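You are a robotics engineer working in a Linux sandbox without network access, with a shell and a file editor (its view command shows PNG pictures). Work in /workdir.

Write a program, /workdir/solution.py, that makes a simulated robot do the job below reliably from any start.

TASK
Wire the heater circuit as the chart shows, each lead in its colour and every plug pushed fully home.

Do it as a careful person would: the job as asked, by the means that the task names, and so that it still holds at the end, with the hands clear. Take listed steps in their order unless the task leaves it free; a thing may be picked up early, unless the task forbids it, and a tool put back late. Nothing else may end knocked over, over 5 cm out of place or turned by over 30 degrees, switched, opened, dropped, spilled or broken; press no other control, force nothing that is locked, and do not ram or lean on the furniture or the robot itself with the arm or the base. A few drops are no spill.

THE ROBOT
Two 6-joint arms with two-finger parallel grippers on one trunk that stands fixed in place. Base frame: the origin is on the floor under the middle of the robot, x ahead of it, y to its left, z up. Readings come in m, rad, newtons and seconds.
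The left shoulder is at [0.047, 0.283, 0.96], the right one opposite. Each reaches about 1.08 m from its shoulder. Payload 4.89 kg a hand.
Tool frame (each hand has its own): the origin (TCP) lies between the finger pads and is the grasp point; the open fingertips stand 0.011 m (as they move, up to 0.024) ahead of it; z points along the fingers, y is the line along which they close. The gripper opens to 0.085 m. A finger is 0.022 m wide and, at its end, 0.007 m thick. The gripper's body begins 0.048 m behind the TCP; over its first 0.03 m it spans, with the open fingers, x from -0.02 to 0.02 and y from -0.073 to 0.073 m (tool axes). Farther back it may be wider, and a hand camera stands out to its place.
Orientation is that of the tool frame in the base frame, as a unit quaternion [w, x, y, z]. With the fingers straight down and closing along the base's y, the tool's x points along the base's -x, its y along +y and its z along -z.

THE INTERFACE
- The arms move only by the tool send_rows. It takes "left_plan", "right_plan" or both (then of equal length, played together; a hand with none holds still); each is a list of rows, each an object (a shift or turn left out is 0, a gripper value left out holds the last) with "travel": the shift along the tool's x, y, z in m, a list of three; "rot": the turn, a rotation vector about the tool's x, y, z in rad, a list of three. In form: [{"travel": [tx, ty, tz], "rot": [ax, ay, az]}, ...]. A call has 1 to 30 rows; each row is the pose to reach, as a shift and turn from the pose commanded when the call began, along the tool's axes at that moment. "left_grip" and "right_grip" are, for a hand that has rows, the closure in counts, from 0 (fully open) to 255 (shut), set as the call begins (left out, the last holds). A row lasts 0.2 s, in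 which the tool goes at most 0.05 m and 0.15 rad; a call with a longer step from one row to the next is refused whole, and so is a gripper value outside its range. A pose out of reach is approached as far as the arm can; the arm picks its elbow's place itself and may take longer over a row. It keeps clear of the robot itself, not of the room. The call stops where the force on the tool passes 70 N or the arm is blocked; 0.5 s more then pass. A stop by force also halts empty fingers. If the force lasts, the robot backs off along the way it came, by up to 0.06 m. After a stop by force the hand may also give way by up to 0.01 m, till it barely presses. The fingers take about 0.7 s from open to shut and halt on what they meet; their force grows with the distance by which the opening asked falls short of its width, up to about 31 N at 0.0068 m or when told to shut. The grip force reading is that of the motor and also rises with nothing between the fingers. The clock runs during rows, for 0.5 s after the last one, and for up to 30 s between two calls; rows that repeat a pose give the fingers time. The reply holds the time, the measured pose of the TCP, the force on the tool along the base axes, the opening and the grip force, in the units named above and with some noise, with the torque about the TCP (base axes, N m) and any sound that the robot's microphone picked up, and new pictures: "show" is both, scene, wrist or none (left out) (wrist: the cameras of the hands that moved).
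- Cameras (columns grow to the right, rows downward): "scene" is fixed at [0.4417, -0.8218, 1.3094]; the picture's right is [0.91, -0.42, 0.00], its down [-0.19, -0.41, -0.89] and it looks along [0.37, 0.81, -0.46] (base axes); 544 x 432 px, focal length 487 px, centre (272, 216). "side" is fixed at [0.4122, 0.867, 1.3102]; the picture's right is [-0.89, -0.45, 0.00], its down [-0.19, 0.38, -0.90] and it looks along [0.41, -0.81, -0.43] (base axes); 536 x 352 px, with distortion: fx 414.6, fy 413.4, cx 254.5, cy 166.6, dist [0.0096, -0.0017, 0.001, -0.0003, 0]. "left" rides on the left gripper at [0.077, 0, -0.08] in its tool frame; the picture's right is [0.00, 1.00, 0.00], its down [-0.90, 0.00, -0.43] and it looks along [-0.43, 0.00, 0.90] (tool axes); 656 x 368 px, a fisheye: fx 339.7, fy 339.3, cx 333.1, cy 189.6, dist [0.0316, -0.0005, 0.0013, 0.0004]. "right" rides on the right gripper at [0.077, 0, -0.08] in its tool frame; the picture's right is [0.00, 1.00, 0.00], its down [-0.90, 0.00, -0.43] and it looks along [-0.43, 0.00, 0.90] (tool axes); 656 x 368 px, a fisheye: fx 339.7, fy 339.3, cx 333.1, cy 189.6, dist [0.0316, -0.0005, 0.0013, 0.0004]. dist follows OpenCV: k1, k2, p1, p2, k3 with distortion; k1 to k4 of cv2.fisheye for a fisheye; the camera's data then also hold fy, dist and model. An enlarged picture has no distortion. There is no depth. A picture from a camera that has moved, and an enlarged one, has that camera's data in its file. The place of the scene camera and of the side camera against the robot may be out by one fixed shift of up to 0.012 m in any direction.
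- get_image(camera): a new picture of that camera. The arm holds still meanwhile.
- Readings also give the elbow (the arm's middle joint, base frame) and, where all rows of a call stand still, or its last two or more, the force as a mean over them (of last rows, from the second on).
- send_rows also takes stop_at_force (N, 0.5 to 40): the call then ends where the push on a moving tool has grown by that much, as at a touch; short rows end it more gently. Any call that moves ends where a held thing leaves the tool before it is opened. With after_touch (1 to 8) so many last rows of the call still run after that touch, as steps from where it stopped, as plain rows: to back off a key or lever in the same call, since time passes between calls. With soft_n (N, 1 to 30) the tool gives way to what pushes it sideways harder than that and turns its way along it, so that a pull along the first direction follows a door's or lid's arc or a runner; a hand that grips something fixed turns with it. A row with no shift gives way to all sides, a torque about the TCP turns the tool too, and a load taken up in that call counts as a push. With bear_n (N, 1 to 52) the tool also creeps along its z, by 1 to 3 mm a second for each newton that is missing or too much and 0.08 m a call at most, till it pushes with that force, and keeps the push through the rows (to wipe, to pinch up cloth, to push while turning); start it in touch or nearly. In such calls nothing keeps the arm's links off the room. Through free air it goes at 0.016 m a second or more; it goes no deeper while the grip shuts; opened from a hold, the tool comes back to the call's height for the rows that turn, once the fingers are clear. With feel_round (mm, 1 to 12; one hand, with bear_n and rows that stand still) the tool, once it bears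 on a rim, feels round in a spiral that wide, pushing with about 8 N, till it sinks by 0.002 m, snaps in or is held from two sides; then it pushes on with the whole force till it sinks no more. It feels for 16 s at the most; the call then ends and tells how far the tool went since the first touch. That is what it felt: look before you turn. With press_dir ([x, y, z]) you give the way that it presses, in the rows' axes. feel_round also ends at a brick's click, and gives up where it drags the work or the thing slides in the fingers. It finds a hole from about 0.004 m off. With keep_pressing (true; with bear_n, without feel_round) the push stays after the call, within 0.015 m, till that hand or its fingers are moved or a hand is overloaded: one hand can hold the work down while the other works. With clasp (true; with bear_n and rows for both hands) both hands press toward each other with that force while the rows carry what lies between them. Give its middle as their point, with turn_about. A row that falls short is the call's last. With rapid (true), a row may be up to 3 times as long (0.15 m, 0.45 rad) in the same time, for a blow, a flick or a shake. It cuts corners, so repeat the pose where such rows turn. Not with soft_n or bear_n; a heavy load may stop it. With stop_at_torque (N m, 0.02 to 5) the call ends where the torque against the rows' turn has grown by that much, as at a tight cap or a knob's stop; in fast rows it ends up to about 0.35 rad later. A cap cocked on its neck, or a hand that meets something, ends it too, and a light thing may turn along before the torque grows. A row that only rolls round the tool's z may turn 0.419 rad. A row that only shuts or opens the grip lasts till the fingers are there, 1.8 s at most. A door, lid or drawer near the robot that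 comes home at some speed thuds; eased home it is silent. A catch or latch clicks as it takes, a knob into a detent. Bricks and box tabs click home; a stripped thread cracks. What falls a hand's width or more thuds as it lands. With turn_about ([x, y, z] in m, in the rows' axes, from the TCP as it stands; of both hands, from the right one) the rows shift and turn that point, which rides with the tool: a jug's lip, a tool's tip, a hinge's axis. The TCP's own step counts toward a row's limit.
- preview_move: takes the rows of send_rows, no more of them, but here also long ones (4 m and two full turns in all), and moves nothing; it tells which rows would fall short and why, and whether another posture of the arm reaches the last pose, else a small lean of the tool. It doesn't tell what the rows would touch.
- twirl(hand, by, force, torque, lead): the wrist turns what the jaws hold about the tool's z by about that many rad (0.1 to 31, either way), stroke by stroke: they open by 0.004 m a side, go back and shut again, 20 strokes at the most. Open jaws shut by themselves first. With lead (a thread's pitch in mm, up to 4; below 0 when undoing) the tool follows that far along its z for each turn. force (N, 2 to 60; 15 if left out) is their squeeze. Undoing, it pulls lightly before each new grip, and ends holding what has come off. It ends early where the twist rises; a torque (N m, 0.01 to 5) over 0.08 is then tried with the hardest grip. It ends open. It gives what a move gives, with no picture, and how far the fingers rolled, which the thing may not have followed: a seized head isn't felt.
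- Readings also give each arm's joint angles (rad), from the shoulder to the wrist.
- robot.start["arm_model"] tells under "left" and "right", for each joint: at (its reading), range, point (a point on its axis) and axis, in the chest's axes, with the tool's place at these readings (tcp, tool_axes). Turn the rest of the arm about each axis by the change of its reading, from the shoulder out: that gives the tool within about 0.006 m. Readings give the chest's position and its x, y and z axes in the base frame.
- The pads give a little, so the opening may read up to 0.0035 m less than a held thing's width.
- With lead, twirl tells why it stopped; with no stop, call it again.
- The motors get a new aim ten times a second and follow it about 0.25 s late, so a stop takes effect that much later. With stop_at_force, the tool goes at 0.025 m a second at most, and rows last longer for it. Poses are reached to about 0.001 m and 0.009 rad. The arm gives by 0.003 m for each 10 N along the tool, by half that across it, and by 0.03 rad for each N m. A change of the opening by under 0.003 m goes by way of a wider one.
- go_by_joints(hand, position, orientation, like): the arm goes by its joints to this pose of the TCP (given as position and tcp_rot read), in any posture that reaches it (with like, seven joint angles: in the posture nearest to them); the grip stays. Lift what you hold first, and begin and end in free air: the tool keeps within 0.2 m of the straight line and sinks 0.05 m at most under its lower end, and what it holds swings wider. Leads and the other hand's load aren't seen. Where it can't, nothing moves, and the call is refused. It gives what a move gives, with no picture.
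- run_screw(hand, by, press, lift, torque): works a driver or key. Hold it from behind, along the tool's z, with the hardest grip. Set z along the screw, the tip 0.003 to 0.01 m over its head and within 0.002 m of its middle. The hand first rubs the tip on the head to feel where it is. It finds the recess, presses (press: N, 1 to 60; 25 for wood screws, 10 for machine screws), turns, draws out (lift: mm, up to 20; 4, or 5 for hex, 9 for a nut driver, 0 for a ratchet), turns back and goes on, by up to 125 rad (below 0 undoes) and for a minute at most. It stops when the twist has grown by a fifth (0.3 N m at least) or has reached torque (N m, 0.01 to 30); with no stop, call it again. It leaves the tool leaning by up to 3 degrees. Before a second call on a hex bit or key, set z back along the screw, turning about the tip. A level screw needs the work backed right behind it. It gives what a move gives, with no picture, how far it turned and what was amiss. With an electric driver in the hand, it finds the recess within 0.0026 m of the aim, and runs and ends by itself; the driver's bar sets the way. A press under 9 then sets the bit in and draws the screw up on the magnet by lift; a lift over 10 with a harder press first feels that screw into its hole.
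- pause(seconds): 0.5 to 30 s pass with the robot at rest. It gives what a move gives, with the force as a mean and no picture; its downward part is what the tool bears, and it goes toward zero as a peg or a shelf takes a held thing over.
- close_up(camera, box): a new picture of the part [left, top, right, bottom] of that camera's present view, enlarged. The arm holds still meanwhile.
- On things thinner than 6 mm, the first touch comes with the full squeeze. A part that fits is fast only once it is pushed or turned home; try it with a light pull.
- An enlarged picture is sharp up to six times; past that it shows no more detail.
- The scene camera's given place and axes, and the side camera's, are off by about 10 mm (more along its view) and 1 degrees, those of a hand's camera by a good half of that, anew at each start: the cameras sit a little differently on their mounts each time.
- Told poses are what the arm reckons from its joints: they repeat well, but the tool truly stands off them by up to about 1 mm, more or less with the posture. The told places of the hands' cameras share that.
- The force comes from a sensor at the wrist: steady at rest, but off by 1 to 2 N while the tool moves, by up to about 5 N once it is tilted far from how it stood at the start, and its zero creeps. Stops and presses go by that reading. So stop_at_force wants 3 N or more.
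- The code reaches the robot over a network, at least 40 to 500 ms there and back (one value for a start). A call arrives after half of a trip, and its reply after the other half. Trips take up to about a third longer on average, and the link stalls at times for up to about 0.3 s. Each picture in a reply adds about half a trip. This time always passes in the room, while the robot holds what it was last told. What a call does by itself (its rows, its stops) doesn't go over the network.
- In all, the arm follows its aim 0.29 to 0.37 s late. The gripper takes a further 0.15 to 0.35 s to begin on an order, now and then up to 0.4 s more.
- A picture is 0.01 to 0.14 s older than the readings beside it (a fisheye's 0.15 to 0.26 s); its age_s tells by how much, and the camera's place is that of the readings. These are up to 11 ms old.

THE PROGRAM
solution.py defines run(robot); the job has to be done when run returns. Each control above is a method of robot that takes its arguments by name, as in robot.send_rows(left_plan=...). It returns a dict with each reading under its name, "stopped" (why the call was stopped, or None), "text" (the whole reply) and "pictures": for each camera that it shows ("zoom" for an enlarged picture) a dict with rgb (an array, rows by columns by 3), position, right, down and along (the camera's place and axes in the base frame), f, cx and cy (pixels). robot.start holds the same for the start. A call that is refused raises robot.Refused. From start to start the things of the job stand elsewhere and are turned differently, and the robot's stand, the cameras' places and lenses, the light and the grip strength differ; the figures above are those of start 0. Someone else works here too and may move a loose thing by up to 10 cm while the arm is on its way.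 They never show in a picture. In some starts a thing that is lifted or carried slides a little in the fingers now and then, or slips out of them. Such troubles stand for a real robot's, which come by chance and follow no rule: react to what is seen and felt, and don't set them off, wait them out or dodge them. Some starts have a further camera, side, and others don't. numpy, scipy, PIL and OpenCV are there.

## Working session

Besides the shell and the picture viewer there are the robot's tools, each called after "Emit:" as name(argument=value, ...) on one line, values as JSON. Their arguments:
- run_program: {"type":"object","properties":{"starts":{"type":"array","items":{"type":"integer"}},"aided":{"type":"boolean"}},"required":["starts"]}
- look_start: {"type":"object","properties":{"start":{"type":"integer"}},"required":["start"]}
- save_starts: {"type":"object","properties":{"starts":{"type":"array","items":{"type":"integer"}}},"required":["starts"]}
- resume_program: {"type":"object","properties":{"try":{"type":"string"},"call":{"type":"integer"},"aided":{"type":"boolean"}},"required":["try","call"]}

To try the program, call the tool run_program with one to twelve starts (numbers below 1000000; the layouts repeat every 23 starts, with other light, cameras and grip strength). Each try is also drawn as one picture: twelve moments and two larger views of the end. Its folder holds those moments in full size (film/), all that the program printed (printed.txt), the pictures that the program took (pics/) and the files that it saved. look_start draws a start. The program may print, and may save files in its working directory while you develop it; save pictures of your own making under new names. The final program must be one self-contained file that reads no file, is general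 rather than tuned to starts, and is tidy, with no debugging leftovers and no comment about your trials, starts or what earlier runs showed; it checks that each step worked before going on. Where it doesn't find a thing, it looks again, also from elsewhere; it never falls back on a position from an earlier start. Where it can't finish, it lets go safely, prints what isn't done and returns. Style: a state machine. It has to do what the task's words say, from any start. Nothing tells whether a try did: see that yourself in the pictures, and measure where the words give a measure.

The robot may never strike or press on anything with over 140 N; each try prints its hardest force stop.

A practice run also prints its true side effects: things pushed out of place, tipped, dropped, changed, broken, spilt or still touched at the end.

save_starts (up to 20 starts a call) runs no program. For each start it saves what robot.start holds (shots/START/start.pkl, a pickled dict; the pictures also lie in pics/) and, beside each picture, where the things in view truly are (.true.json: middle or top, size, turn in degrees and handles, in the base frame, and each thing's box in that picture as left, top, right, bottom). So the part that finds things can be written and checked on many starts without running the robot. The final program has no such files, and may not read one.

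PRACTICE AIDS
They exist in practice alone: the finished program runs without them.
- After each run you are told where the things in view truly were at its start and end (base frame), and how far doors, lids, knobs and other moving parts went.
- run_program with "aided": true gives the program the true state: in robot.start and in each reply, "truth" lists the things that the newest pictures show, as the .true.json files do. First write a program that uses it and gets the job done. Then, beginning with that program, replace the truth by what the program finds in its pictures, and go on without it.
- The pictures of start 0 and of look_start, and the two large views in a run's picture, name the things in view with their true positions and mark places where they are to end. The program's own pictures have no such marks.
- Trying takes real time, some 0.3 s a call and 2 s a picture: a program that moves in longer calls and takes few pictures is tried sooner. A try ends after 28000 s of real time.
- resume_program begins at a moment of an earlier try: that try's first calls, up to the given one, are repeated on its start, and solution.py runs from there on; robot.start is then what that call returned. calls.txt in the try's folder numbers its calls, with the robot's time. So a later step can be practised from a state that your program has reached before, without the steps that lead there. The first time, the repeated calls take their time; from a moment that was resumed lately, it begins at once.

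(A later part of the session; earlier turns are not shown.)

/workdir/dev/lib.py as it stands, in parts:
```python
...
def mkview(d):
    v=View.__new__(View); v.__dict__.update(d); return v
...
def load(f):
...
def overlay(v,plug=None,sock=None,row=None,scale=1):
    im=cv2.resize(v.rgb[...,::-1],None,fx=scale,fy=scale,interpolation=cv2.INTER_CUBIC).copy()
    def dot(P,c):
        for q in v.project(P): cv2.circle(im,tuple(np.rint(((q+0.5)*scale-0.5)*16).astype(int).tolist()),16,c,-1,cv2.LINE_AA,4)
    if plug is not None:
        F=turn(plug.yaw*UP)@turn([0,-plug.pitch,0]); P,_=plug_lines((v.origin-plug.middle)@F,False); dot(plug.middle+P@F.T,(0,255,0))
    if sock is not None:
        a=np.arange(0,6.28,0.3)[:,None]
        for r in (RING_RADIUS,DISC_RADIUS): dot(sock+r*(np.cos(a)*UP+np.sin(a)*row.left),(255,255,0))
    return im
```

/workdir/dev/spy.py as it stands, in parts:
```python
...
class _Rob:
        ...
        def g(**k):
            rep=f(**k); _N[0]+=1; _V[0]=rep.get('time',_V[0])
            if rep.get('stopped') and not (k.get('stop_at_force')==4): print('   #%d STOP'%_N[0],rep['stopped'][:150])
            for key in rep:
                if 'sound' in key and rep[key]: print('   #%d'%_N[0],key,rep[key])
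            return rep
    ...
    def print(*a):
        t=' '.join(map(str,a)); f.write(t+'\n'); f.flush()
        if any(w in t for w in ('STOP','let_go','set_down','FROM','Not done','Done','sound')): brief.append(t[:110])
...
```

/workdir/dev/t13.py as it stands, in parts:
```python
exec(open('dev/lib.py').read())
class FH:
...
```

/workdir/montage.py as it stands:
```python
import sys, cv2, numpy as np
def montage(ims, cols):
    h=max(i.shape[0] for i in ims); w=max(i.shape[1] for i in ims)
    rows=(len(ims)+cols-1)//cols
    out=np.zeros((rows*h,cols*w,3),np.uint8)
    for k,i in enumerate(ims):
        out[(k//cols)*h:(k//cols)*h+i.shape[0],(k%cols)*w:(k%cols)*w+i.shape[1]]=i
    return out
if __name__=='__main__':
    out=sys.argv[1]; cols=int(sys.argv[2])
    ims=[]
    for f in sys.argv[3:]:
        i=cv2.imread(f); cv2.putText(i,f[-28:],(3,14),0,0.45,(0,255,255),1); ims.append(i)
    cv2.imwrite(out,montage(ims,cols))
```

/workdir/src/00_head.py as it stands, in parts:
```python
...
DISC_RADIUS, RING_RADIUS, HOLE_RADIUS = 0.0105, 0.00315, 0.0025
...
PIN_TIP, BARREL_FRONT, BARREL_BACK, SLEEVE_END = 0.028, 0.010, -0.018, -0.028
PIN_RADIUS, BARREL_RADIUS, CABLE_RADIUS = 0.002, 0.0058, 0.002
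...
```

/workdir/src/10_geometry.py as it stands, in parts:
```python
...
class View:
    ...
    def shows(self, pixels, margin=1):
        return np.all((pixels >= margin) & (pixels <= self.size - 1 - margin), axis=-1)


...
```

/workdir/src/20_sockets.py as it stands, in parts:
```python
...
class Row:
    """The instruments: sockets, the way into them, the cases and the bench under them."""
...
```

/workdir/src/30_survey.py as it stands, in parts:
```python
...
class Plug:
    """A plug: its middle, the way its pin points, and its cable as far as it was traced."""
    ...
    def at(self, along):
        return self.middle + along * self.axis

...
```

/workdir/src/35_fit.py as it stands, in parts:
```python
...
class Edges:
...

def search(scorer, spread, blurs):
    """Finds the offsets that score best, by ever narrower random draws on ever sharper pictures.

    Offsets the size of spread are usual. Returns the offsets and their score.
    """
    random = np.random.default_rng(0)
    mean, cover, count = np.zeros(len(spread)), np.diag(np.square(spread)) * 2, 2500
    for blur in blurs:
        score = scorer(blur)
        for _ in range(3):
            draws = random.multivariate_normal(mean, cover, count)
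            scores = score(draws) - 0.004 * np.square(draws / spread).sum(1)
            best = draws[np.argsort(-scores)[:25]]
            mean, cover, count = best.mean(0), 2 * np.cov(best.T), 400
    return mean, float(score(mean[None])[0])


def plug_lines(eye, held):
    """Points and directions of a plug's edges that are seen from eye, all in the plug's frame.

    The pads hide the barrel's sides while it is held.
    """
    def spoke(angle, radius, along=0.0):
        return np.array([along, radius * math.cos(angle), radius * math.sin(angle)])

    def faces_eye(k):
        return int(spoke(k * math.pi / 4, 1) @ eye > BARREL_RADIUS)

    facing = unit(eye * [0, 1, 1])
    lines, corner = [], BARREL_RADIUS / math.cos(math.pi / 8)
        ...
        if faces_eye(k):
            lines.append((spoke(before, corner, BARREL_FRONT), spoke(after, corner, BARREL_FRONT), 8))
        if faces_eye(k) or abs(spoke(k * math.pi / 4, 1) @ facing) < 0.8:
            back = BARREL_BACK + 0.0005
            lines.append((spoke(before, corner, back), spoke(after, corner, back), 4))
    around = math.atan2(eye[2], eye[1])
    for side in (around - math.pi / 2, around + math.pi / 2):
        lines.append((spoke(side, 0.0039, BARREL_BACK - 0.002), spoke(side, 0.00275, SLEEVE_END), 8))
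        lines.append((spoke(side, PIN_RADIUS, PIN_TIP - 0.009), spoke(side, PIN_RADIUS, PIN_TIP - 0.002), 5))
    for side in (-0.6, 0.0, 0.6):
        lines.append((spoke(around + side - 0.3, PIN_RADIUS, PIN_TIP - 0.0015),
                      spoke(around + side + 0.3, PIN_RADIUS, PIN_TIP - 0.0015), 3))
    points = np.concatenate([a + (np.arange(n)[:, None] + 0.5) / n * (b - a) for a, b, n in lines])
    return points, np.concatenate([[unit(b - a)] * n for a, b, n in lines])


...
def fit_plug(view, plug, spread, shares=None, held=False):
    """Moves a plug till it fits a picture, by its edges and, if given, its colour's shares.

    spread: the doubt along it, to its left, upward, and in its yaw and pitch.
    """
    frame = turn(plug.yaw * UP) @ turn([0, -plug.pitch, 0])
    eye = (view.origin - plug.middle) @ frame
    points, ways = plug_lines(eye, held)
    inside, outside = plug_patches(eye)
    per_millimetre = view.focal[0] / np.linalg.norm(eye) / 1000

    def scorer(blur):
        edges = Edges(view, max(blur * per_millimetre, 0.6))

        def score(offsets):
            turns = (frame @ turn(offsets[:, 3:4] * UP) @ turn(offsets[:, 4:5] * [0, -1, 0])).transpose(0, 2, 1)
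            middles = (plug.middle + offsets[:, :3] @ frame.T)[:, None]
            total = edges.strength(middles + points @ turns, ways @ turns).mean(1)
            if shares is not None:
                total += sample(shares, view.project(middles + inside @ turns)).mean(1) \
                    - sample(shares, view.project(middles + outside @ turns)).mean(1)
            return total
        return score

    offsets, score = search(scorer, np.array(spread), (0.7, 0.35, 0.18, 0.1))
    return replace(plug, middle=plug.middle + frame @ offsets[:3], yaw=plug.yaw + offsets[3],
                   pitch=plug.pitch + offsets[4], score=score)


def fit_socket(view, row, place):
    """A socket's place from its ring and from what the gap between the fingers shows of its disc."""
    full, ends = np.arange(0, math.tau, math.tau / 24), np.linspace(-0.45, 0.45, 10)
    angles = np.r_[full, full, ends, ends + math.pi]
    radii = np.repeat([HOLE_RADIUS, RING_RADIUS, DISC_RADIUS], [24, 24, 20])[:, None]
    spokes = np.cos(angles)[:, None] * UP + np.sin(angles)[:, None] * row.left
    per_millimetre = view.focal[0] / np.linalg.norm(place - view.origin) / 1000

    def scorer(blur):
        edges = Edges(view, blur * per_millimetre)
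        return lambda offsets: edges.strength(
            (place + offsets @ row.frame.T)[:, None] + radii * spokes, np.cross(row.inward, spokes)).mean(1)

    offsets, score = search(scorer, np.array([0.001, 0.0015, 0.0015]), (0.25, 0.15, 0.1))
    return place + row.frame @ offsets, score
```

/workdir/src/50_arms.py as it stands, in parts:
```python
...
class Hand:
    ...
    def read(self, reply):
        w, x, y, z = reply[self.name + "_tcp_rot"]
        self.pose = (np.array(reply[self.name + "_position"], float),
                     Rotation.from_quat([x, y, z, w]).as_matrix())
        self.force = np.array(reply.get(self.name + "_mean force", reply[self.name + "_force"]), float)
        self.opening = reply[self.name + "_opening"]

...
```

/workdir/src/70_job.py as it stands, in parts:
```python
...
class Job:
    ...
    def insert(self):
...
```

View /workdir/view/a.png

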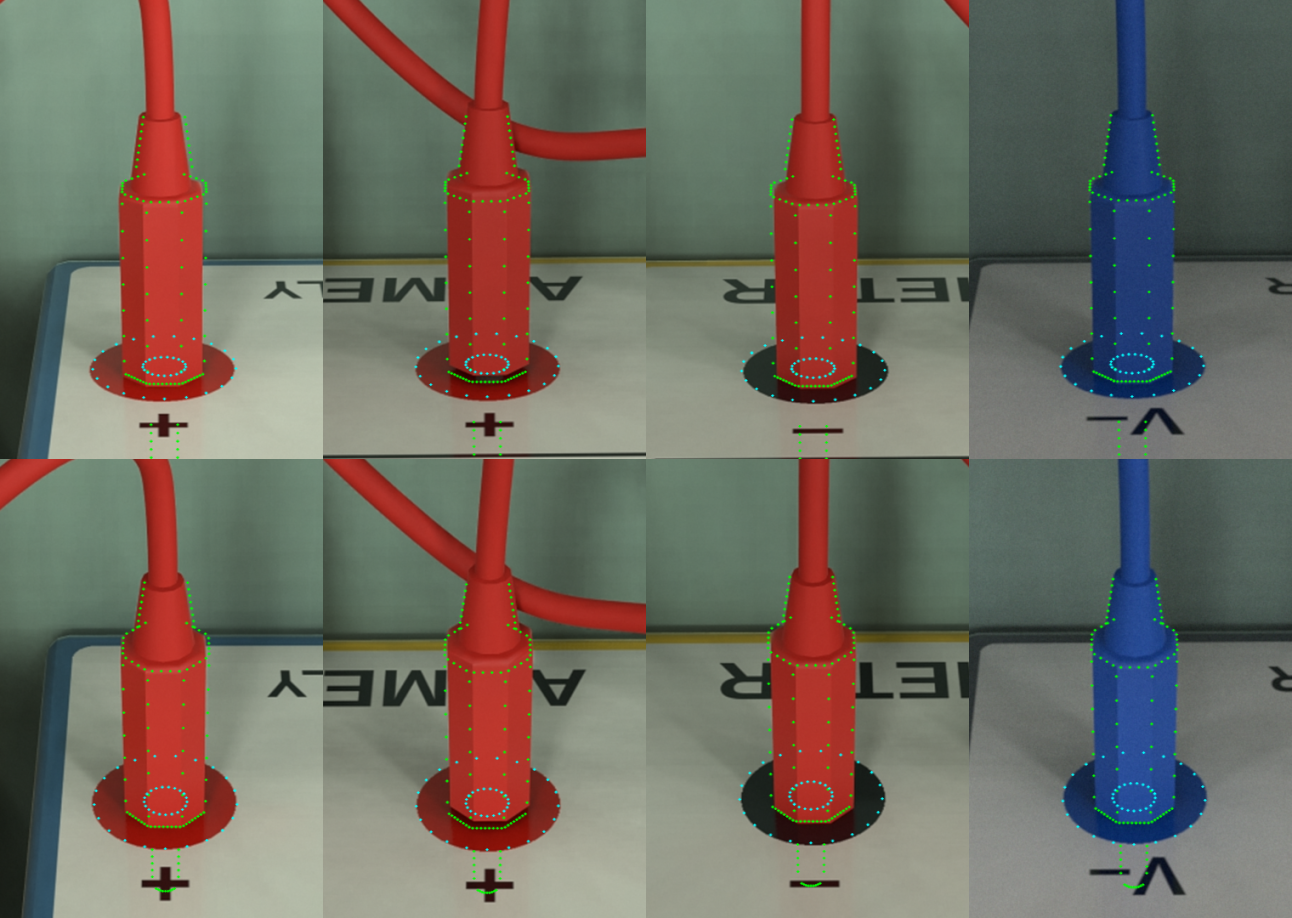

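```bash
cd /workdir && python3 - <<'E'
import re
s=open('src/35_fit.py').read()
s=s.replace('''def plug_lines(eye, held):
    """Points and directions of a plug's edges that are seen from eye, all in the plug's frame.

    The pads hide the barrel's sides while it is held.
    """''','''def plug_lines(eye, held, bare):
    """Points and directions of a plug's edges that are seen from eye, all in the plug's frame.

    The pads hide the barrel's sides while it is held; the pin shows only if it is bare.
    """''')
s=s.replace('''        lines.append((spoke(side, PIN_RADIUS, PIN_TIP - 0.009), spoke(side, PIN_RADIUS, PIN_TIP - 0.002), 5))
    for side in (-0.6, 0.0, 0.6):
        lines.append((spoke(around + side - 0.3, PIN_RADIUS, PIN_TIP - 0.0015),
                      spoke(around + side + 0.3, PIN_RADIUS, PIN_TIP - 0.0015), 3))
''','''        if bare:
            lines.append((spoke(side, PIN_RADIUS, PIN_TIP - 0.009), spoke(side, PIN_RADIUS, PIN_TIP - 0.002), 5))
    for side in (-0.6, 0.0, 0.6) if bare else ():
        lines.append((spoke(around + side - 0.3, PIN_RADIUS, PIN_TIP - 0.0015),
                      spoke(around + side + 0.3, PIN_RADIUS, PIN_TIP - 0.0015), 3))
''')
s=s.replace("plug_lines(eye, held)\n    inside","plug_lines(eye, held, plug.socket is None)\n    inside")
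a=s.index('def fit_socket'); b=s.index('    spokes = np.cos(angles)')
s=s[:a]+'''def fit_socket(view, row, place, plugged=False):
    """A socket's place and score.

    An open one is seen between the fingers: its ring and the top and bottom of its disc.
    Of a plugged one, the upper rim of the disc shows.
    """
    if plugged:
        angles, radii = np.linspace(-1.9, 1.9, 60), DISC_RADIUS
    else:
        full, ends = np.arange(0, math.tau, math.tau / 24), np.linspace(-0.45, 0.45, 10)
        angles = np.r_[full, full, ends, ends + math.pi]
        radii = np.repeat([HOLE_RADIUS, RING_RADIUS, DISC_RADIUS], [24, 24, 20])[:, None]
'''+s[b:]
s=s.replace("search(scorer, np.array([0.001, 0.0015, 0.0015]), (0.25, 0.15, 0.1))","search(scorer, np.array([0.001, 0.0015, 0.0003 if plugged else 0.0015]), (0.25, 0.15, 0.1))")
open('src/35_fit.py','w').write(s)
s=open('dev/lib.py').read().replace("plug_lines((v.origin-plug.middle)@F,False)","plug_lines((v.origin-plug.middle)@F,False,plug.socket is None)"); open('dev/lib.py','w').write(s)
E
cat > dev/t14.py <<'E'
exec(open('dev/lib.py').read())
for f in sorted(glob.glob('runs/016*/d*seat*.pkl')):
    D=pickle.load(open(f,'rb')); v=mkview(D['view']); row=Row(D['places'])
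    hole,sc=fit_socket(v,row,D['place'],True)
    p=Plug(D['colour'],hole-BARREL_FRONT*row.inward,row.yaw,socket=D['k'])
    out=[]
    for shift in (0,0.003,0.008):
        q=fit_plug(v,replace(p,middle=p.middle+shift*row.inward),(0.003,0.0005,0.0002,0.02,0.01))
        out.append('%5.2f (%.2f)'%((p.middle-q.middle)@row.inward*1e3,q.score))
    print(f[-14:],np.round((hole-D['place'])*1e3,2),'%.2f'%sc,*out)
E
python3 dev/t14.py
cat > dev/t15.py <<'E'
exec(open('dev/lib.py').read())
rng=np.random.default_rng(1); R=[]
for f in sorted(glob.glob('runs/015*/d*held.pkl')):
    D=pickle.load(open(f,'rb')); v=mkview(D['view']); g=Plug(**D['fit']); out=[]
    for k in range(3):
        d=rng.uniform(-1,1,3)*[0.008,0.006,0.35]
        p=replace(g,middle=g.middle+[d[0],0,d[1]],pitch=g.pitch+d[2])
        a=fit_plug(v,p,(0.003,0.0015,0.002,0.015,0.08),held=True); b=fit_plug(v,p,(0.006,0.001,0.005,0.01,0.22),held=True)
        e=lambda q: np.linalg.norm(q.at(PIN_TIP)-g.at(PIN_TIP))*1e3
        out.append('%4.1f/%.2f %4.1f/%.2f'%(e(a),a.score,e(b),b.score)); R.append((e(a),a.score/g.score,e(b),b.score/g.score))
    print(f[9:24],g.colour[:3],'%.2f'%g.score,' | '.join(out))
R=np.array(R); print((R[:,0]<1.5).mean(),(R[:,2]<1.5).mean())
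E
time python3 dev/t15.py
```

```text
_seat1_114.pkl [ 0.36 -0.36  0.12] 0.79 -2.55 (0.40) -2.52 (0.40) -2.57 (0.40)
5_seat1_90.pkl [ 0.05 -0.2   0.08] 0.80  0.10 (0.53)  0.01 (0.53) -4.53 (0.34)
_seat2_114.pkl [0.57 0.07 0.12] 0.79  1.76 (0.54)  1.72 (0.54)  1.71 (0.54)
9_seat2_90.pkl [0.23 0.16 0.13] 0.79  1.74 (0.55)  1.72 (0.55)  1.57 (0.56)
_seat3_114.pkl [0.35 0.36 0.08] 0.86  0.06 (0.56)  0.06 (0.56) -2.60 (0.43)
3_seat3_90.pkl [0.29 0.31 0.12] 0.87  0.03 (0.58) -0.00 (0.59) -0.03 (0.59)
_seat4_114.pkl [ 1.13 -0.13  0.25] 0.77  0.16 (0.54)  0.11 (0.54) -2.93 (0.38)
7_seat4_90.pkl [0.14 0.01 0.12] 0.79  0.16 (0.54)  0.12 (0.54) -4.31 (0.35)
_seat7_114.pkl [0.32 0.1  0.05] 0.77 -2.56 (0.39) -2.57 (0.39) -2.57 (0.39)
2_seat7_90.pkl [-0.16  0.14  0.01] 0.77  0.09 (0.51) -0.07 (0.51) -4.43 (0.34)
_seat9_114.pkl [-0.18  0.07  0.  ] 0.85 -0.08 (0.50) -0.09 (0.50) -2.60 (0.40)
6_seat9_90.pkl [-0.37  0.39  0.  ] 0.86  0.04 (0.52) -0.16 (0.53) -0.19 (0.53)
start0/d056_hel yel 0.54  0.4/0.54  5.5/0.19 |  1.2/0.53  0.4/0.53 |  1.0/0.53  0.3/0.54
start0/d079_hel yel 0.49  0.8/0.49  0.2/0.49 |  0.9/0.48  0.1/0.49 |  0.9/0.49  0.3/0.49
start0/d102_hel blu 0.52  0.6/0.59  0.8/0.59 |  0.6/0.59  0.8/0.59 |  0.6/0.59  0.6/0.59
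start0/d126_hel blu 0.43  0.3/0.44  0.3/0.43 |  2.0/0.42  0.4/0.42 |  0.7/0.42  0.3/0.43
start0/d150_hel red 0.50  1.5/0.55  1.2/0.55 |  1.9/0.55  1.3/0.55 |  0.3/0.53  0.9/0.55
start0/d175_hel red 0.44  0.3/0.44  0.1/0.44 |  1.5/0.44  0.1/0.45 |  5.3/0.45  1.8/0.44
start0/d200_hel bla 0.52  0.8/0.60  1.3/0.60 |  0.2/0.53  4.3/0.55 |  0.5/0.60  1.3/0.60
start0/d224_hel bla 0.56  0.9/0.57  0.4/0.57 |  0.3/0.56  0.1/0.57 |  2.7/0.53  0.9/0.54
start0/d249_hel red 0.52  0.1/0.53  0.7/0.54 | 12.4/0.43  0.9/0.54 |  0.8/0.54  0.8/0.54
start0/d274_hel red 0.51  2.0/0.53  1.6/0.53 |  1.8/0.50  1.3/0.52 |  1.4/0.53  1.4/0.52
start0/d299_hel red 0.52  1.1/0.52  0.2/0.52 |  0.0/0.52  0.1/0.52 |  0.9/0.51  0.1/0.52
start0/d323_hel red 0.46  0.2/0.46  0.2/0.46 |  0.6/0.45  0.1/0.46 |  0.5/0.46  0.3/0.46
start17/d062_he blu 0.53  2.1/0.52  1.5/0.52 |  0.5/0.53  0.5/0.53 |  2.2/0.52  1.5/0.52
start17/d086_he blu 0.48  0.4/0.48  0.3/0.48 |  0.5/0.48  0.3/0.48 |  0.1/0.48  0.0/0.48
start17/d110_he red 0.49  0.4/0.50  0.3/0.50 |  0.1/0.49  0.3/0.49 |  9.9/0.41  0.2/0.49
start17/d134_he red 0.52 10.2/0.45  0.1/0.52 |  0.9/0.54  0.8/0.54 |  0.2/0.53  0.3/0.53
start17/d157_he red 0.51  0.4/0.51  0.7/0.52 |  0.1/0.52  0.9/0.53 |  0.3/0.50  1.2/0.52
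start17/d181_he red 0.51  1.4/0.53  0.3/0.52 |  0.3/0.51  0.2/0.52 |  3.8/0.39  0.2/0.52
start17/d205_he yel 0.51  0.0/0.51  0.1/0.51 |  0.2/0.51  0.1/0.51 |  2.5/0.50  0.2/0.51
start17/d229_he yel 0.45  1.0/0.45  0.3/0.45 |  9.7/0.36  0.1/0.45 |  2.5/0.41  0.4/0.45
start3/d061_hel blu 0.61  0.1/0.61  0.1/0.61 |  0.8/0.60  0.2/0.61 |  1.0/0.60  0.2/0.61
start3/d084_hel blu 0.53  0.4/0.53  0.1/0.53 |  5.4/0.27  0.1/0.53 |  0.1/0.53  0.1/0.53
start3/d108_hel yel 0.49  0.2/0.49  0.1/0.49 |  0.8/0.49  0.2/0.49 |  0.3/0.49  0.0/0.49
start3/d131_hel yel 0.53  0.9/0.53  0.4/0.53 |  1.2/0.53  0.5/0.54 |  0.2/0.53  0.2/0.53
start3/d154_hel red 0.53  0.3/0.53  0.3/0.53 |  1.4/0.52  0.0/0.53 |  1.0/0.53  0.3/0.53
start3/d178_hel red 0.44  0.2/0.44  0.5/0.44 | 13.6/0.33  0.1/0.44 |  0.5/0.44  0.1/0.44
start3/d219_hel red 0.50  0.3/0.50  0.5/0.50 |  7.6/0.32  0.4/0.50 |  0.5/0.50  0.4/0.51
start3/d244_hel red 0.50  0.7/0.50  0.4/0.50 |  0.8/0.50  0.0/0.50 |  1.8/0.36  0.3/0.50
start3/d268_hel bla 0.48  1.1/0.46  1.1/0.34 | 12.7/0.33  4.1/0.49 |  0.4/0.48  3.9/0.49
start3/d293_hel bla 0.61  0.9/0.60  0.1/0.60 |  9.4/0.31  0.5/0.60 |  0.2/0.60  0.6/0.60
0.7666666666666667 0.9222222222222223
real	0m45.747s
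user	0m44.696s
sys	0m1.657s
```

```bash
cd /workdir && python3 - <<'E'
s=open('src/35_fit.py').read()
a=s.index('def search('); b=s.index('def plug_lines')
s=s[:a]+'''def search(scorer, spread, blurs, starts):
    """Finds the offsets that score best, by ever narrower random draws on ever sharper pictures.

    Offsets the size of spread are usual. Every second start skips the most blurred picture.
    Returns the offsets and their score.
    """
    random, scorers, found = np.random.default_rng(0), [scorer(blur) for blur in blurs], []
    for start in range(starts):
        mean, cover, count = np.zeros(len(spread)), np.diag(np.square(spread)) * 2, 2000
        for score in scorers[start % 2:] + scorers[-1:]:
            for _ in range(3):
                draws = random.multivariate_normal(mean, cover, count)
                scores = score(draws) - 0.004 * np.square(draws / spread).sum(1)
                best = draws[np.argsort(-scores)[:20]]
                mean, cover, count = best.mean(0), 2 * np.cov(best.T), 300
        found.append((scores.max(), start, mean))
    mean = max(found)[2]
    return mean, float(scorers[-1](mean[None])[0])


'''+s[b:]
s=s.replace("(0.7, 0.35, 0.18, 0.1))","(0.7, 0.3, 0.18, 0.1), 6)").replace("(0.25, 0.15, 0.1))","(0.25, 0.15, 0.1), 2)")
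open('src/35_fit.py','w').write(s)
E
python3 dev/t14.py; sed -i 's/range(3):/range(2):/' dev/t15.py; time python3 dev/t15.py
```

```text
_seat1_114.pkl [ 0.36 -0.36  0.12] 0.79  0.03 (0.52)  0.02 (0.52)  0.02 (0.52)
5_seat1_90.pkl [ 0.05 -0.2   0.08] 0.80 -0.02 (0.54) -0.04 (0.54) -0.05 (0.54)
_seat2_114.pkl [0.57 0.07 0.13] 0.79  1.72 (0.54)  1.71 (0.54)  1.70 (0.54)
9_seat2_90.pkl [0.23 0.16 0.12] 0.79  1.60 (0.56)  1.59 (0.56)  1.57 (0.56)
_seat3_114.pkl [0.35 0.36 0.08] 0.86  0.06 (0.56)  0.06 (0.56)  0.05 (0.56)
3_seat3_90.pkl [0.29 0.31 0.12] 0.87  0.01 (0.59) -0.00 (0.59) -0.02 (0.59)
_seat4_114.pkl [ 1.13 -0.13  0.25] 0.77  0.10 (0.54)  0.10 (0.54)  0.09 (0.54)
7_seat4_90.pkl [0.14 0.01 0.12] 0.79  0.06 (0.55)  0.04 (0.55)  0.03 (0.55)
_seat7_114.pkl [0.32 0.1  0.05] 0.77  0.01 (0.47)  0.00 (0.47) -0.01 (0.47)
2_seat7_90.pkl [-0.16  0.14  0.01] 0.77 -0.06 (0.52) -0.07 (0.52) -0.09 (0.52)
_seat9_114.pkl [-0.18  0.07  0.01] 0.85 -0.08 (0.50) -0.08 (0.50) -0.09 (0.50)
6_seat9_90.pkl [-0.37  0.39  0.  ] 0.86 -0.17 (0.53) -0.18 (0.53) -0.20 (0.53)
start0/d056_hel yel 0.54  0.4/0.54  0.0/0.54 |  0.8/0.53  0.2/0.54
start0/d079_hel yel 0.49  1.0/0.49  0.4/0.49 |  0.6/0.49  0.2/0.49
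start0/d102_hel blu 0.52  1.1/0.59  0.8/0.60 |  0.3/0.59  0.7/0.59
start0/d126_hel blu 0.43  0.9/0.44  1.4/0.44 |  1.1/0.45  1.2/0.45
start0/d150_hel red 0.50  0.7/0.55  1.0/0.55 |  0.5/0.55  1.1/0.55
start0/d175_hel red 0.44  3.5/0.45  3.5/0.45 |  8.7/0.40  3.5/0.45
start0/d200_hel bla 0.52  1.5/0.61  1.4/0.61 |  1.6/0.60  1.4/0.61
start0/d224_hel bla 0.56  3.5/0.56  0.9/0.57 |  0.9/0.57  1.2/0.57
start0/d249_hel red 0.52  2.0/0.54  0.9/0.54 |  0.1/0.53  0.7/0.54
start0/d274_hel red 0.51  1.1/0.52  1.6/0.52 |  1.6/0.53  1.7/0.53
start0/d299_hel red 0.52  0.5/0.52  0.3/0.52 |  0.1/0.52  0.2/0.52
start0/d323_hel red 0.46  0.6/0.46  0.4/0.46 |  1.5/0.45  0.2/0.45
start17/d062_he blu 0.53  1.8/0.52  0.0/0.53 |  2.7/0.38  0.3/0.53
start17/d086_he blu 0.48  6.6/0.27  0.3/0.48 |  1.9/0.48  0.5/0.48
start17/d110_he red 0.49  2.2/0.49  1.2/0.50 |  0.5/0.50  0.4/0.50
start17/d134_he red 0.52  1.5/0.54  1.1/0.54 |  0.7/0.54  0.9/0.54
start17/d157_he red 0.51  0.3/0.52  0.7/0.52 |  0.6/0.52  0.8/0.52
start17/d181_he red 0.51  0.7/0.52  1.1/0.54 |  0.7/0.53  0.9/0.54
start17/d205_he yel 0.51  0.6/0.50  0.3/0.51 |  0.0/0.51  0.1/0.51
start17/d229_he yel 0.45  0.4/0.45  0.0/0.45 |  0.7/0.45  0.3/0.45
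start3/d061_hel blu 0.61  0.2/0.61  0.0/0.61 |  0.1/0.61  0.0/0.61
start3/d084_hel blu 0.53  0.1/0.53  0.1/0.53 |  0.0/0.53  0.1/0.53
start3/d108_hel yel 0.49  0.2/0.49  0.0/0.49 |  0.3/0.49  0.0/0.49
start3/d131_hel yel 0.53  0.3/0.53  0.2/0.53 |  0.1/0.53  0.2/0.53
start3/d154_hel red 0.53  1.0/0.53  0.6/0.53 |  0.5/0.53  0.5/0.53
start3/d178_hel red 0.44  0.8/0.44  0.4/0.44 |  3.1/0.42  0.3/0.44
start3/d219_hel red 0.50  0.7/0.50  0.5/0.51 |  3.3/0.47  0.2/0.50
start3/d244_hel red 0.50  0.6/0.50  0.4/0.50 |  0.2/0.50  0.2/0.50
start3/d268_hel bla 0.48  7.4/0.42  1.6/0.45 |  0.1/0.48  3.9/0.49
start3/d293_hel bla 0.61  0.8/0.61  0.4/0.61 |  1.0/0.60  0.6/0.61
0.75 0.9
real	1m29.069s
user	1m26.651s
sys	0m4.023s
```

```bash
cd /workdir && cat > /tmp/v4.py <<'E'
exec(open('dev/lib.py').read())
ims=[]
for f in ('015_start0/d175','015_start3/d268','015_start0/d126','015_start0/d224'):
    D=pickle.load(open('runs/%s_held.pkl'%f,'rb')); v=mkview(D['view']); p=Plug(**D['plug'])
    a=fit_plug(v,p,(0.003,0.0015,0.002,0.015,0.08),held=True); b=fit_plug(v,p,(0.006,0.001,0.005,0.01,0.22),held=True)
    for q in (Plug(**D['fit']),a,b): print(f,np.round((q.middle-p.middle)*1e3,1),np.round(np.degrees([q.yaw-p.yaw,q.pitch]),1),'%.3f'%q.score)
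    v.rgb=(255*(v.rgb/255.)**0.6).astype(np.uint8)
    ims.append(overlay(v,a)[20:600,170:490])
cv2.imwrite('view/a.png',np.hstack(ims))
E
python3 /tmp/v4.py; grep -h "push 25" runs/015_start0/log.txt runs/015_start3/log.txt
```

```text
015_start0/d175 [ 0.8  0.3 -0.7] [-0.1  0.2] 0.443
015_start0/d175 [ 0.8  0.3 -0.7] [-0.2  0.3] 0.444
015_start0/d175 [ 4.1  0.2 -3.1] [0.1 3.6] 0.450
015_start3/d268 [ 5.1  0.3 -2.1] [0.1 2.1] 0.476
015_start3/d268 [ 4.8  0.3 -2. ] [0.1 1.9] 0.478
015_start3/d268 [ 8.6  0.3 -3.7] [0.1 2.7] 0.489
015_start0/d126 [ 2.2 -0.1 -1.4] [0.  0.9] 0.429
015_start0/d126 [ 1.3 -0.2 -0.6] [-0.1  0.4] 0.445
015_start0/d126 [ 1.1 -0.3 -0.4] [-0.1  0.3] 0.446
015_start0/d224 [ 2.6  0.5 -2.4] [0.4 0.6] 0.559
015_start0/d224 [ 1.3  0.6 -1.2] [ 0.3 -0.1] 0.572
015_start0/d224 [ 1.3  0.6 -1.3] [ 0.3 -0.1] 0.572
   push 25.1 tip [18.7, 0.2, 0.4] F 20.1 [-4.6, 1.9] 0.0116
   push 25.1 tip [18.4, -0.2, 0.3] F 23.5 [-4.4, 3.9] 0.0121
   push 25.1 tip [19.5, -0.0, -0.2] F 18.0 [-2.1, 0.6] 0.0116
   push 25.1 tip [19.7, -0.2, -0.4] F 18.2 [-0.7, 0.1] 0.0121
   push 25.1 tip [20.5, 0.1, -1.4] F 12.9 [0.3, -1.6] 0.0116
   push 25.1 tip [20.7, -0.1, -1.1] F 13.4 [-1.2, 1.9] 0.0116
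   push 25.1 tip [21.4, -0.1, -1.6] F 14.1 [1.6, -0.4] 0.0116
   push 25.1 tip [21.1, 0.2, -1.3] F 13.8 [2.0, 0.0] 0.0116
   push 25.1 tip [20.8, -0.0, -1.6] F 15.7 [1.1, -1.4] 0.0116
   push 25.1 tip [21.1, -0.2, -1.7] F 12.7 [3.2, -0.9] 0.0116
   push 25.1 tip [19.8, 0.3, -0.6] F 18.0 [2.4, 0.8] 0.0116
   push 25.1 tip [19.5, 0.0, -0.5] F 19.6 [3.1, 1.4] 0.0124
   push 25.1 tip [18.5, -0.2, 0.1] F 19.8 [-3.1, 2.2] 0.0115
   push 25.1 tip [18.1, -0.3, 0.2] F 21.2 [-2.7, 4.0] 0.0115
   push 25.1 tip [18.3, 0.3, 0.0] F 23.2 [-2.5, 2.9] 0.0115
   push 25.1 tip [18.4, 0.0, 0.1] F 21.9 [-3.3, 3.6] 0.0115
   push 25.1 tip [18.9, 0.3, -0.8] F 18.7 [1.3, 0.8] 0.0112
   push 25.1 tip [19.1, 0.7, -0.8] F 19.9 [2.4, 2.1] 0.0115
   push 25.1 tip [19.2, 0.3, -0.4] F 18.6 [3.1, 2.5] 0.0115
   push 25.1 tip [18.8, 0.1, -0.3] F 17.2 [3.2, 2.1] 0.0115
   push 25.1 tip [20.8, 0.0, -2.3] F 14.8 [2.9, -0.6] 0.0115
   push 25.1 tip [19.4, 0.6, -0.9] F 19.6 [2.0, 2.8] 0.0115
```

View /workdir/view/a.png

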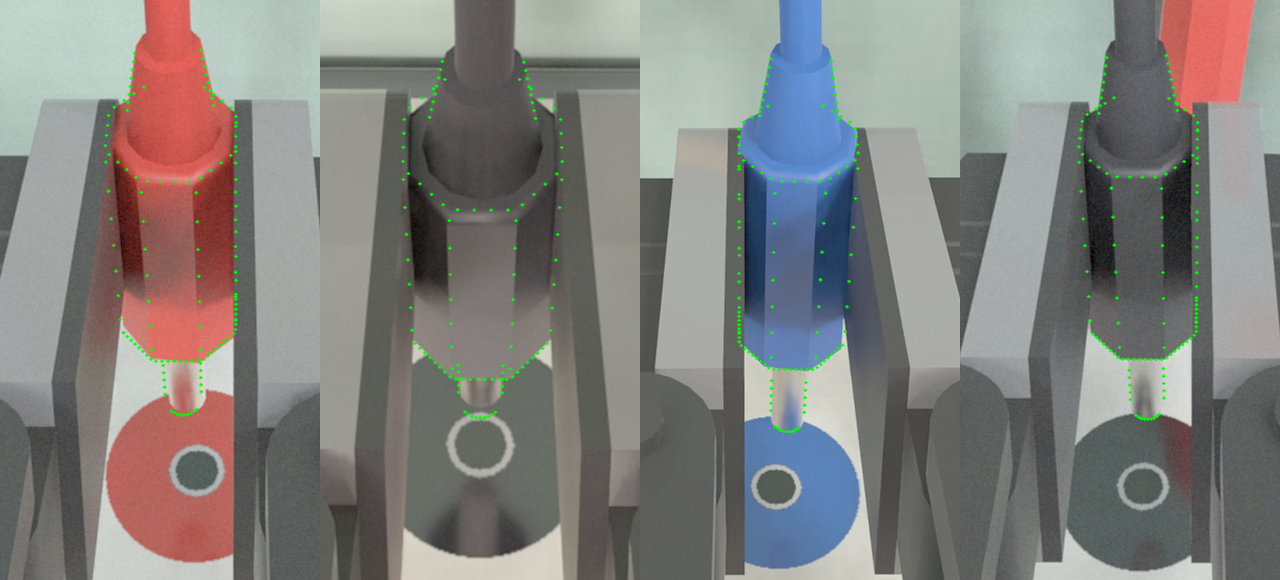

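```bash
cd /workdir && cat > dev/t16.py <<'E'
exec(open('dev/lib.py').read())
import ast
R=[]
for d in sorted(glob.glob('runs/'+sys.argv[1]+'*')):
    txt=open(d+'/log.txt').read()
    for f in sorted(glob.glob(d+'/d*held.pkl')):
        n=int(f[-12:-9]); m=re.search(r'#%d \[[^\]]*\] insert.*?push 2\d\.\d tip (\[.*?\])'%n,txt,re.S)
        if not m: continue
        D=pickle.load(open(f,'rb')); v=mkview(D['view']); g=Plug(**D['fit']); p=Plug(**D['plug'])
        rd=np.array(ast.literal_eval(m.group(1)))/1e3-[0.018,0,0]; true=g.at(PIN_TIP)-rd
        a=fit_plug(v,p,(0.002,0.0012,0.0007,0.015,0.04),held=True); b=fit_plug(v,p,(0.006,0.0012,0.005,0.015,0.22),held=True)
        e=lambda q: (q.at(PIN_TIP)-true)[[0,2]]*1e3
        R.append(np.r_[e(p),e(g),e(a),e(b),b.score-a.score,a.score])
        print(f[9:21],g.colour[:3],np.round(R[-1][:8],1),np.round(R[-1][8:],3))
R=np.array(R); print('mean',R.mean(0).round(2),'\nstd',R.std(0).round(2))
E
python3 dev/t16.py 015
```

```text
start0/d056_ yel [0.1 0.3 0.7 0.4 0.5 0.5 0.8 0.4] [0.001 0.537]
start0/d079_ yel [0.2 1.7 0.4 0.3 0.1 0.5 0.6 0.2] [0.001 0.491]
start0/d102_ blu [ 0.   2.2  1.5 -0.2  0.3  0.6  1.1  0. ] [0.005 0.519]
start0/d126_ blu [-0.5  0.6  1.7 -0.4  0.5  0.3  0.6  0.3] [0.002 0.444]
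start0/d150_ red [-0.2  0.1  2.5 -1.4  1.6 -0.9  2.6 -1.5] [0.006 0.499]
start0/d175_ red [ 1.9 -0.5  2.7 -1.1  2.5 -0.9  6.  -1.9] [0.007 0.443]
start0/d200_ bla [ 0.2  0.3  3.4 -1.6  1.7 -0.8  7.4 -2.5] [0.007 0.543]
start0/d224_ bla [ 0.5  0.8  3.1 -1.3  1.4 -0.2  1.9 -0.6] [0.006 0.567]
start0/d249_ red [-0.  -0.7  2.8 -1.6  2.1 -1.2  3.1 -1.8] [0.007 0.517]
start0/d274_ red [ 0.   0.7  3.1 -1.7  1.5 -0.9  3.6 -2. ] [0.013 0.497]
start0/d299_ red [ 0.   1.5  1.8 -0.6  1.  -0.2  1.9 -0.7] [0.007 0.516]
start0/d323_ red [ 3.1 -0.8  1.5 -0.5  1.5 -0.5  1.4 -0.4] [0.    0.456]
start17/d062 blu [-0.4 -0.6  0.5 -0.5  0.3 -0.4  0.3 -0.4] [0.    0.527]
start17/d086 blu [ 0.   0.2  0.7 -0.6  0.2 -0.3  0.4 -0.4] [-0.     0.483]
start17/d110 red [0.  0.8 0.2 0.6 0.5 0.5 1.1 0.1] [0.007 0.49 ]
start17/d134 red [-1.7 -0.7 -0.2  0.7  0.8  0.1  0.6  0.2] [0.    0.538]
start17/d157 red [ 0.5  1.2 -0.1  1.1  0.6  0.8  0.6  0.7] [0.007 0.515]
start17/d181 red [-0.3 -5.9  1.3 -0.2  2.5 -0.9  2.2 -0.7] [0.001 0.534]
start17/d205 yel [ 0.2 -1.4  0.9 -0.9  0.4 -0.6  0.9 -0.9] [0.002 0.506]
start17/d229 yel [ 0.8 -1.6  0.5 -0.7  0.5 -0.7  0.3 -0.6] [0.    0.452]
start3/d061_ blu [-0.   0.1  0.5  0.1  0.6  0.1  0.5  0.1] [0.    0.609]
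start3/d084_ blu [-0.   0.   0.1  0.2  0.2  0.1  0.1  0.2] [0.    0.526]
start3/d108_ yel [-0.7  0.3  0.3  0.  -0.   0.2  0.1  0.1] [0.    0.487]
start3/d131_ yel [ 1.  -5.   0.4  0.1  1.2 -0.4  0.2  0.2] [0.008 0.524]
start3/d154_ red [ 0.5 -0.2  0.9 -0.8  0.5 -0.6  0.5 -0.5] [-0.     0.531]
start3/d178_ red [ 1.6 -0.5  1.1 -0.8  0.7 -0.5  0.7 -0.5] [0.    0.442]
start3/d219_ red [ 0.6 -0.3  1.2 -0.4  0.8 -0.1  0.8 -0.2] [-0.     0.505]
start3/d244_ red [ 1.6  0.5  0.8 -0.3  0.1  0.1  0.4 -0.1] [0.    0.503]
start3/d268_ bla [-2.2 -1.2  2.8 -2.3  0.2 -1.7  6.4 -3.6] [0.037 0.452]
start3/d293_ bla [ 0.5 -0.2  1.4 -0.9  0.8 -0.5  1.7 -1.1] [0.    0.606]
mean [ 0.24 -0.29  1.28 -0.51  0.85 -0.28  1.63 -0.59  0.    0.51] 
std [0.97 1.64 1.03 0.77 0.69 0.57 1.88 0.96 0.01 0.04]
```

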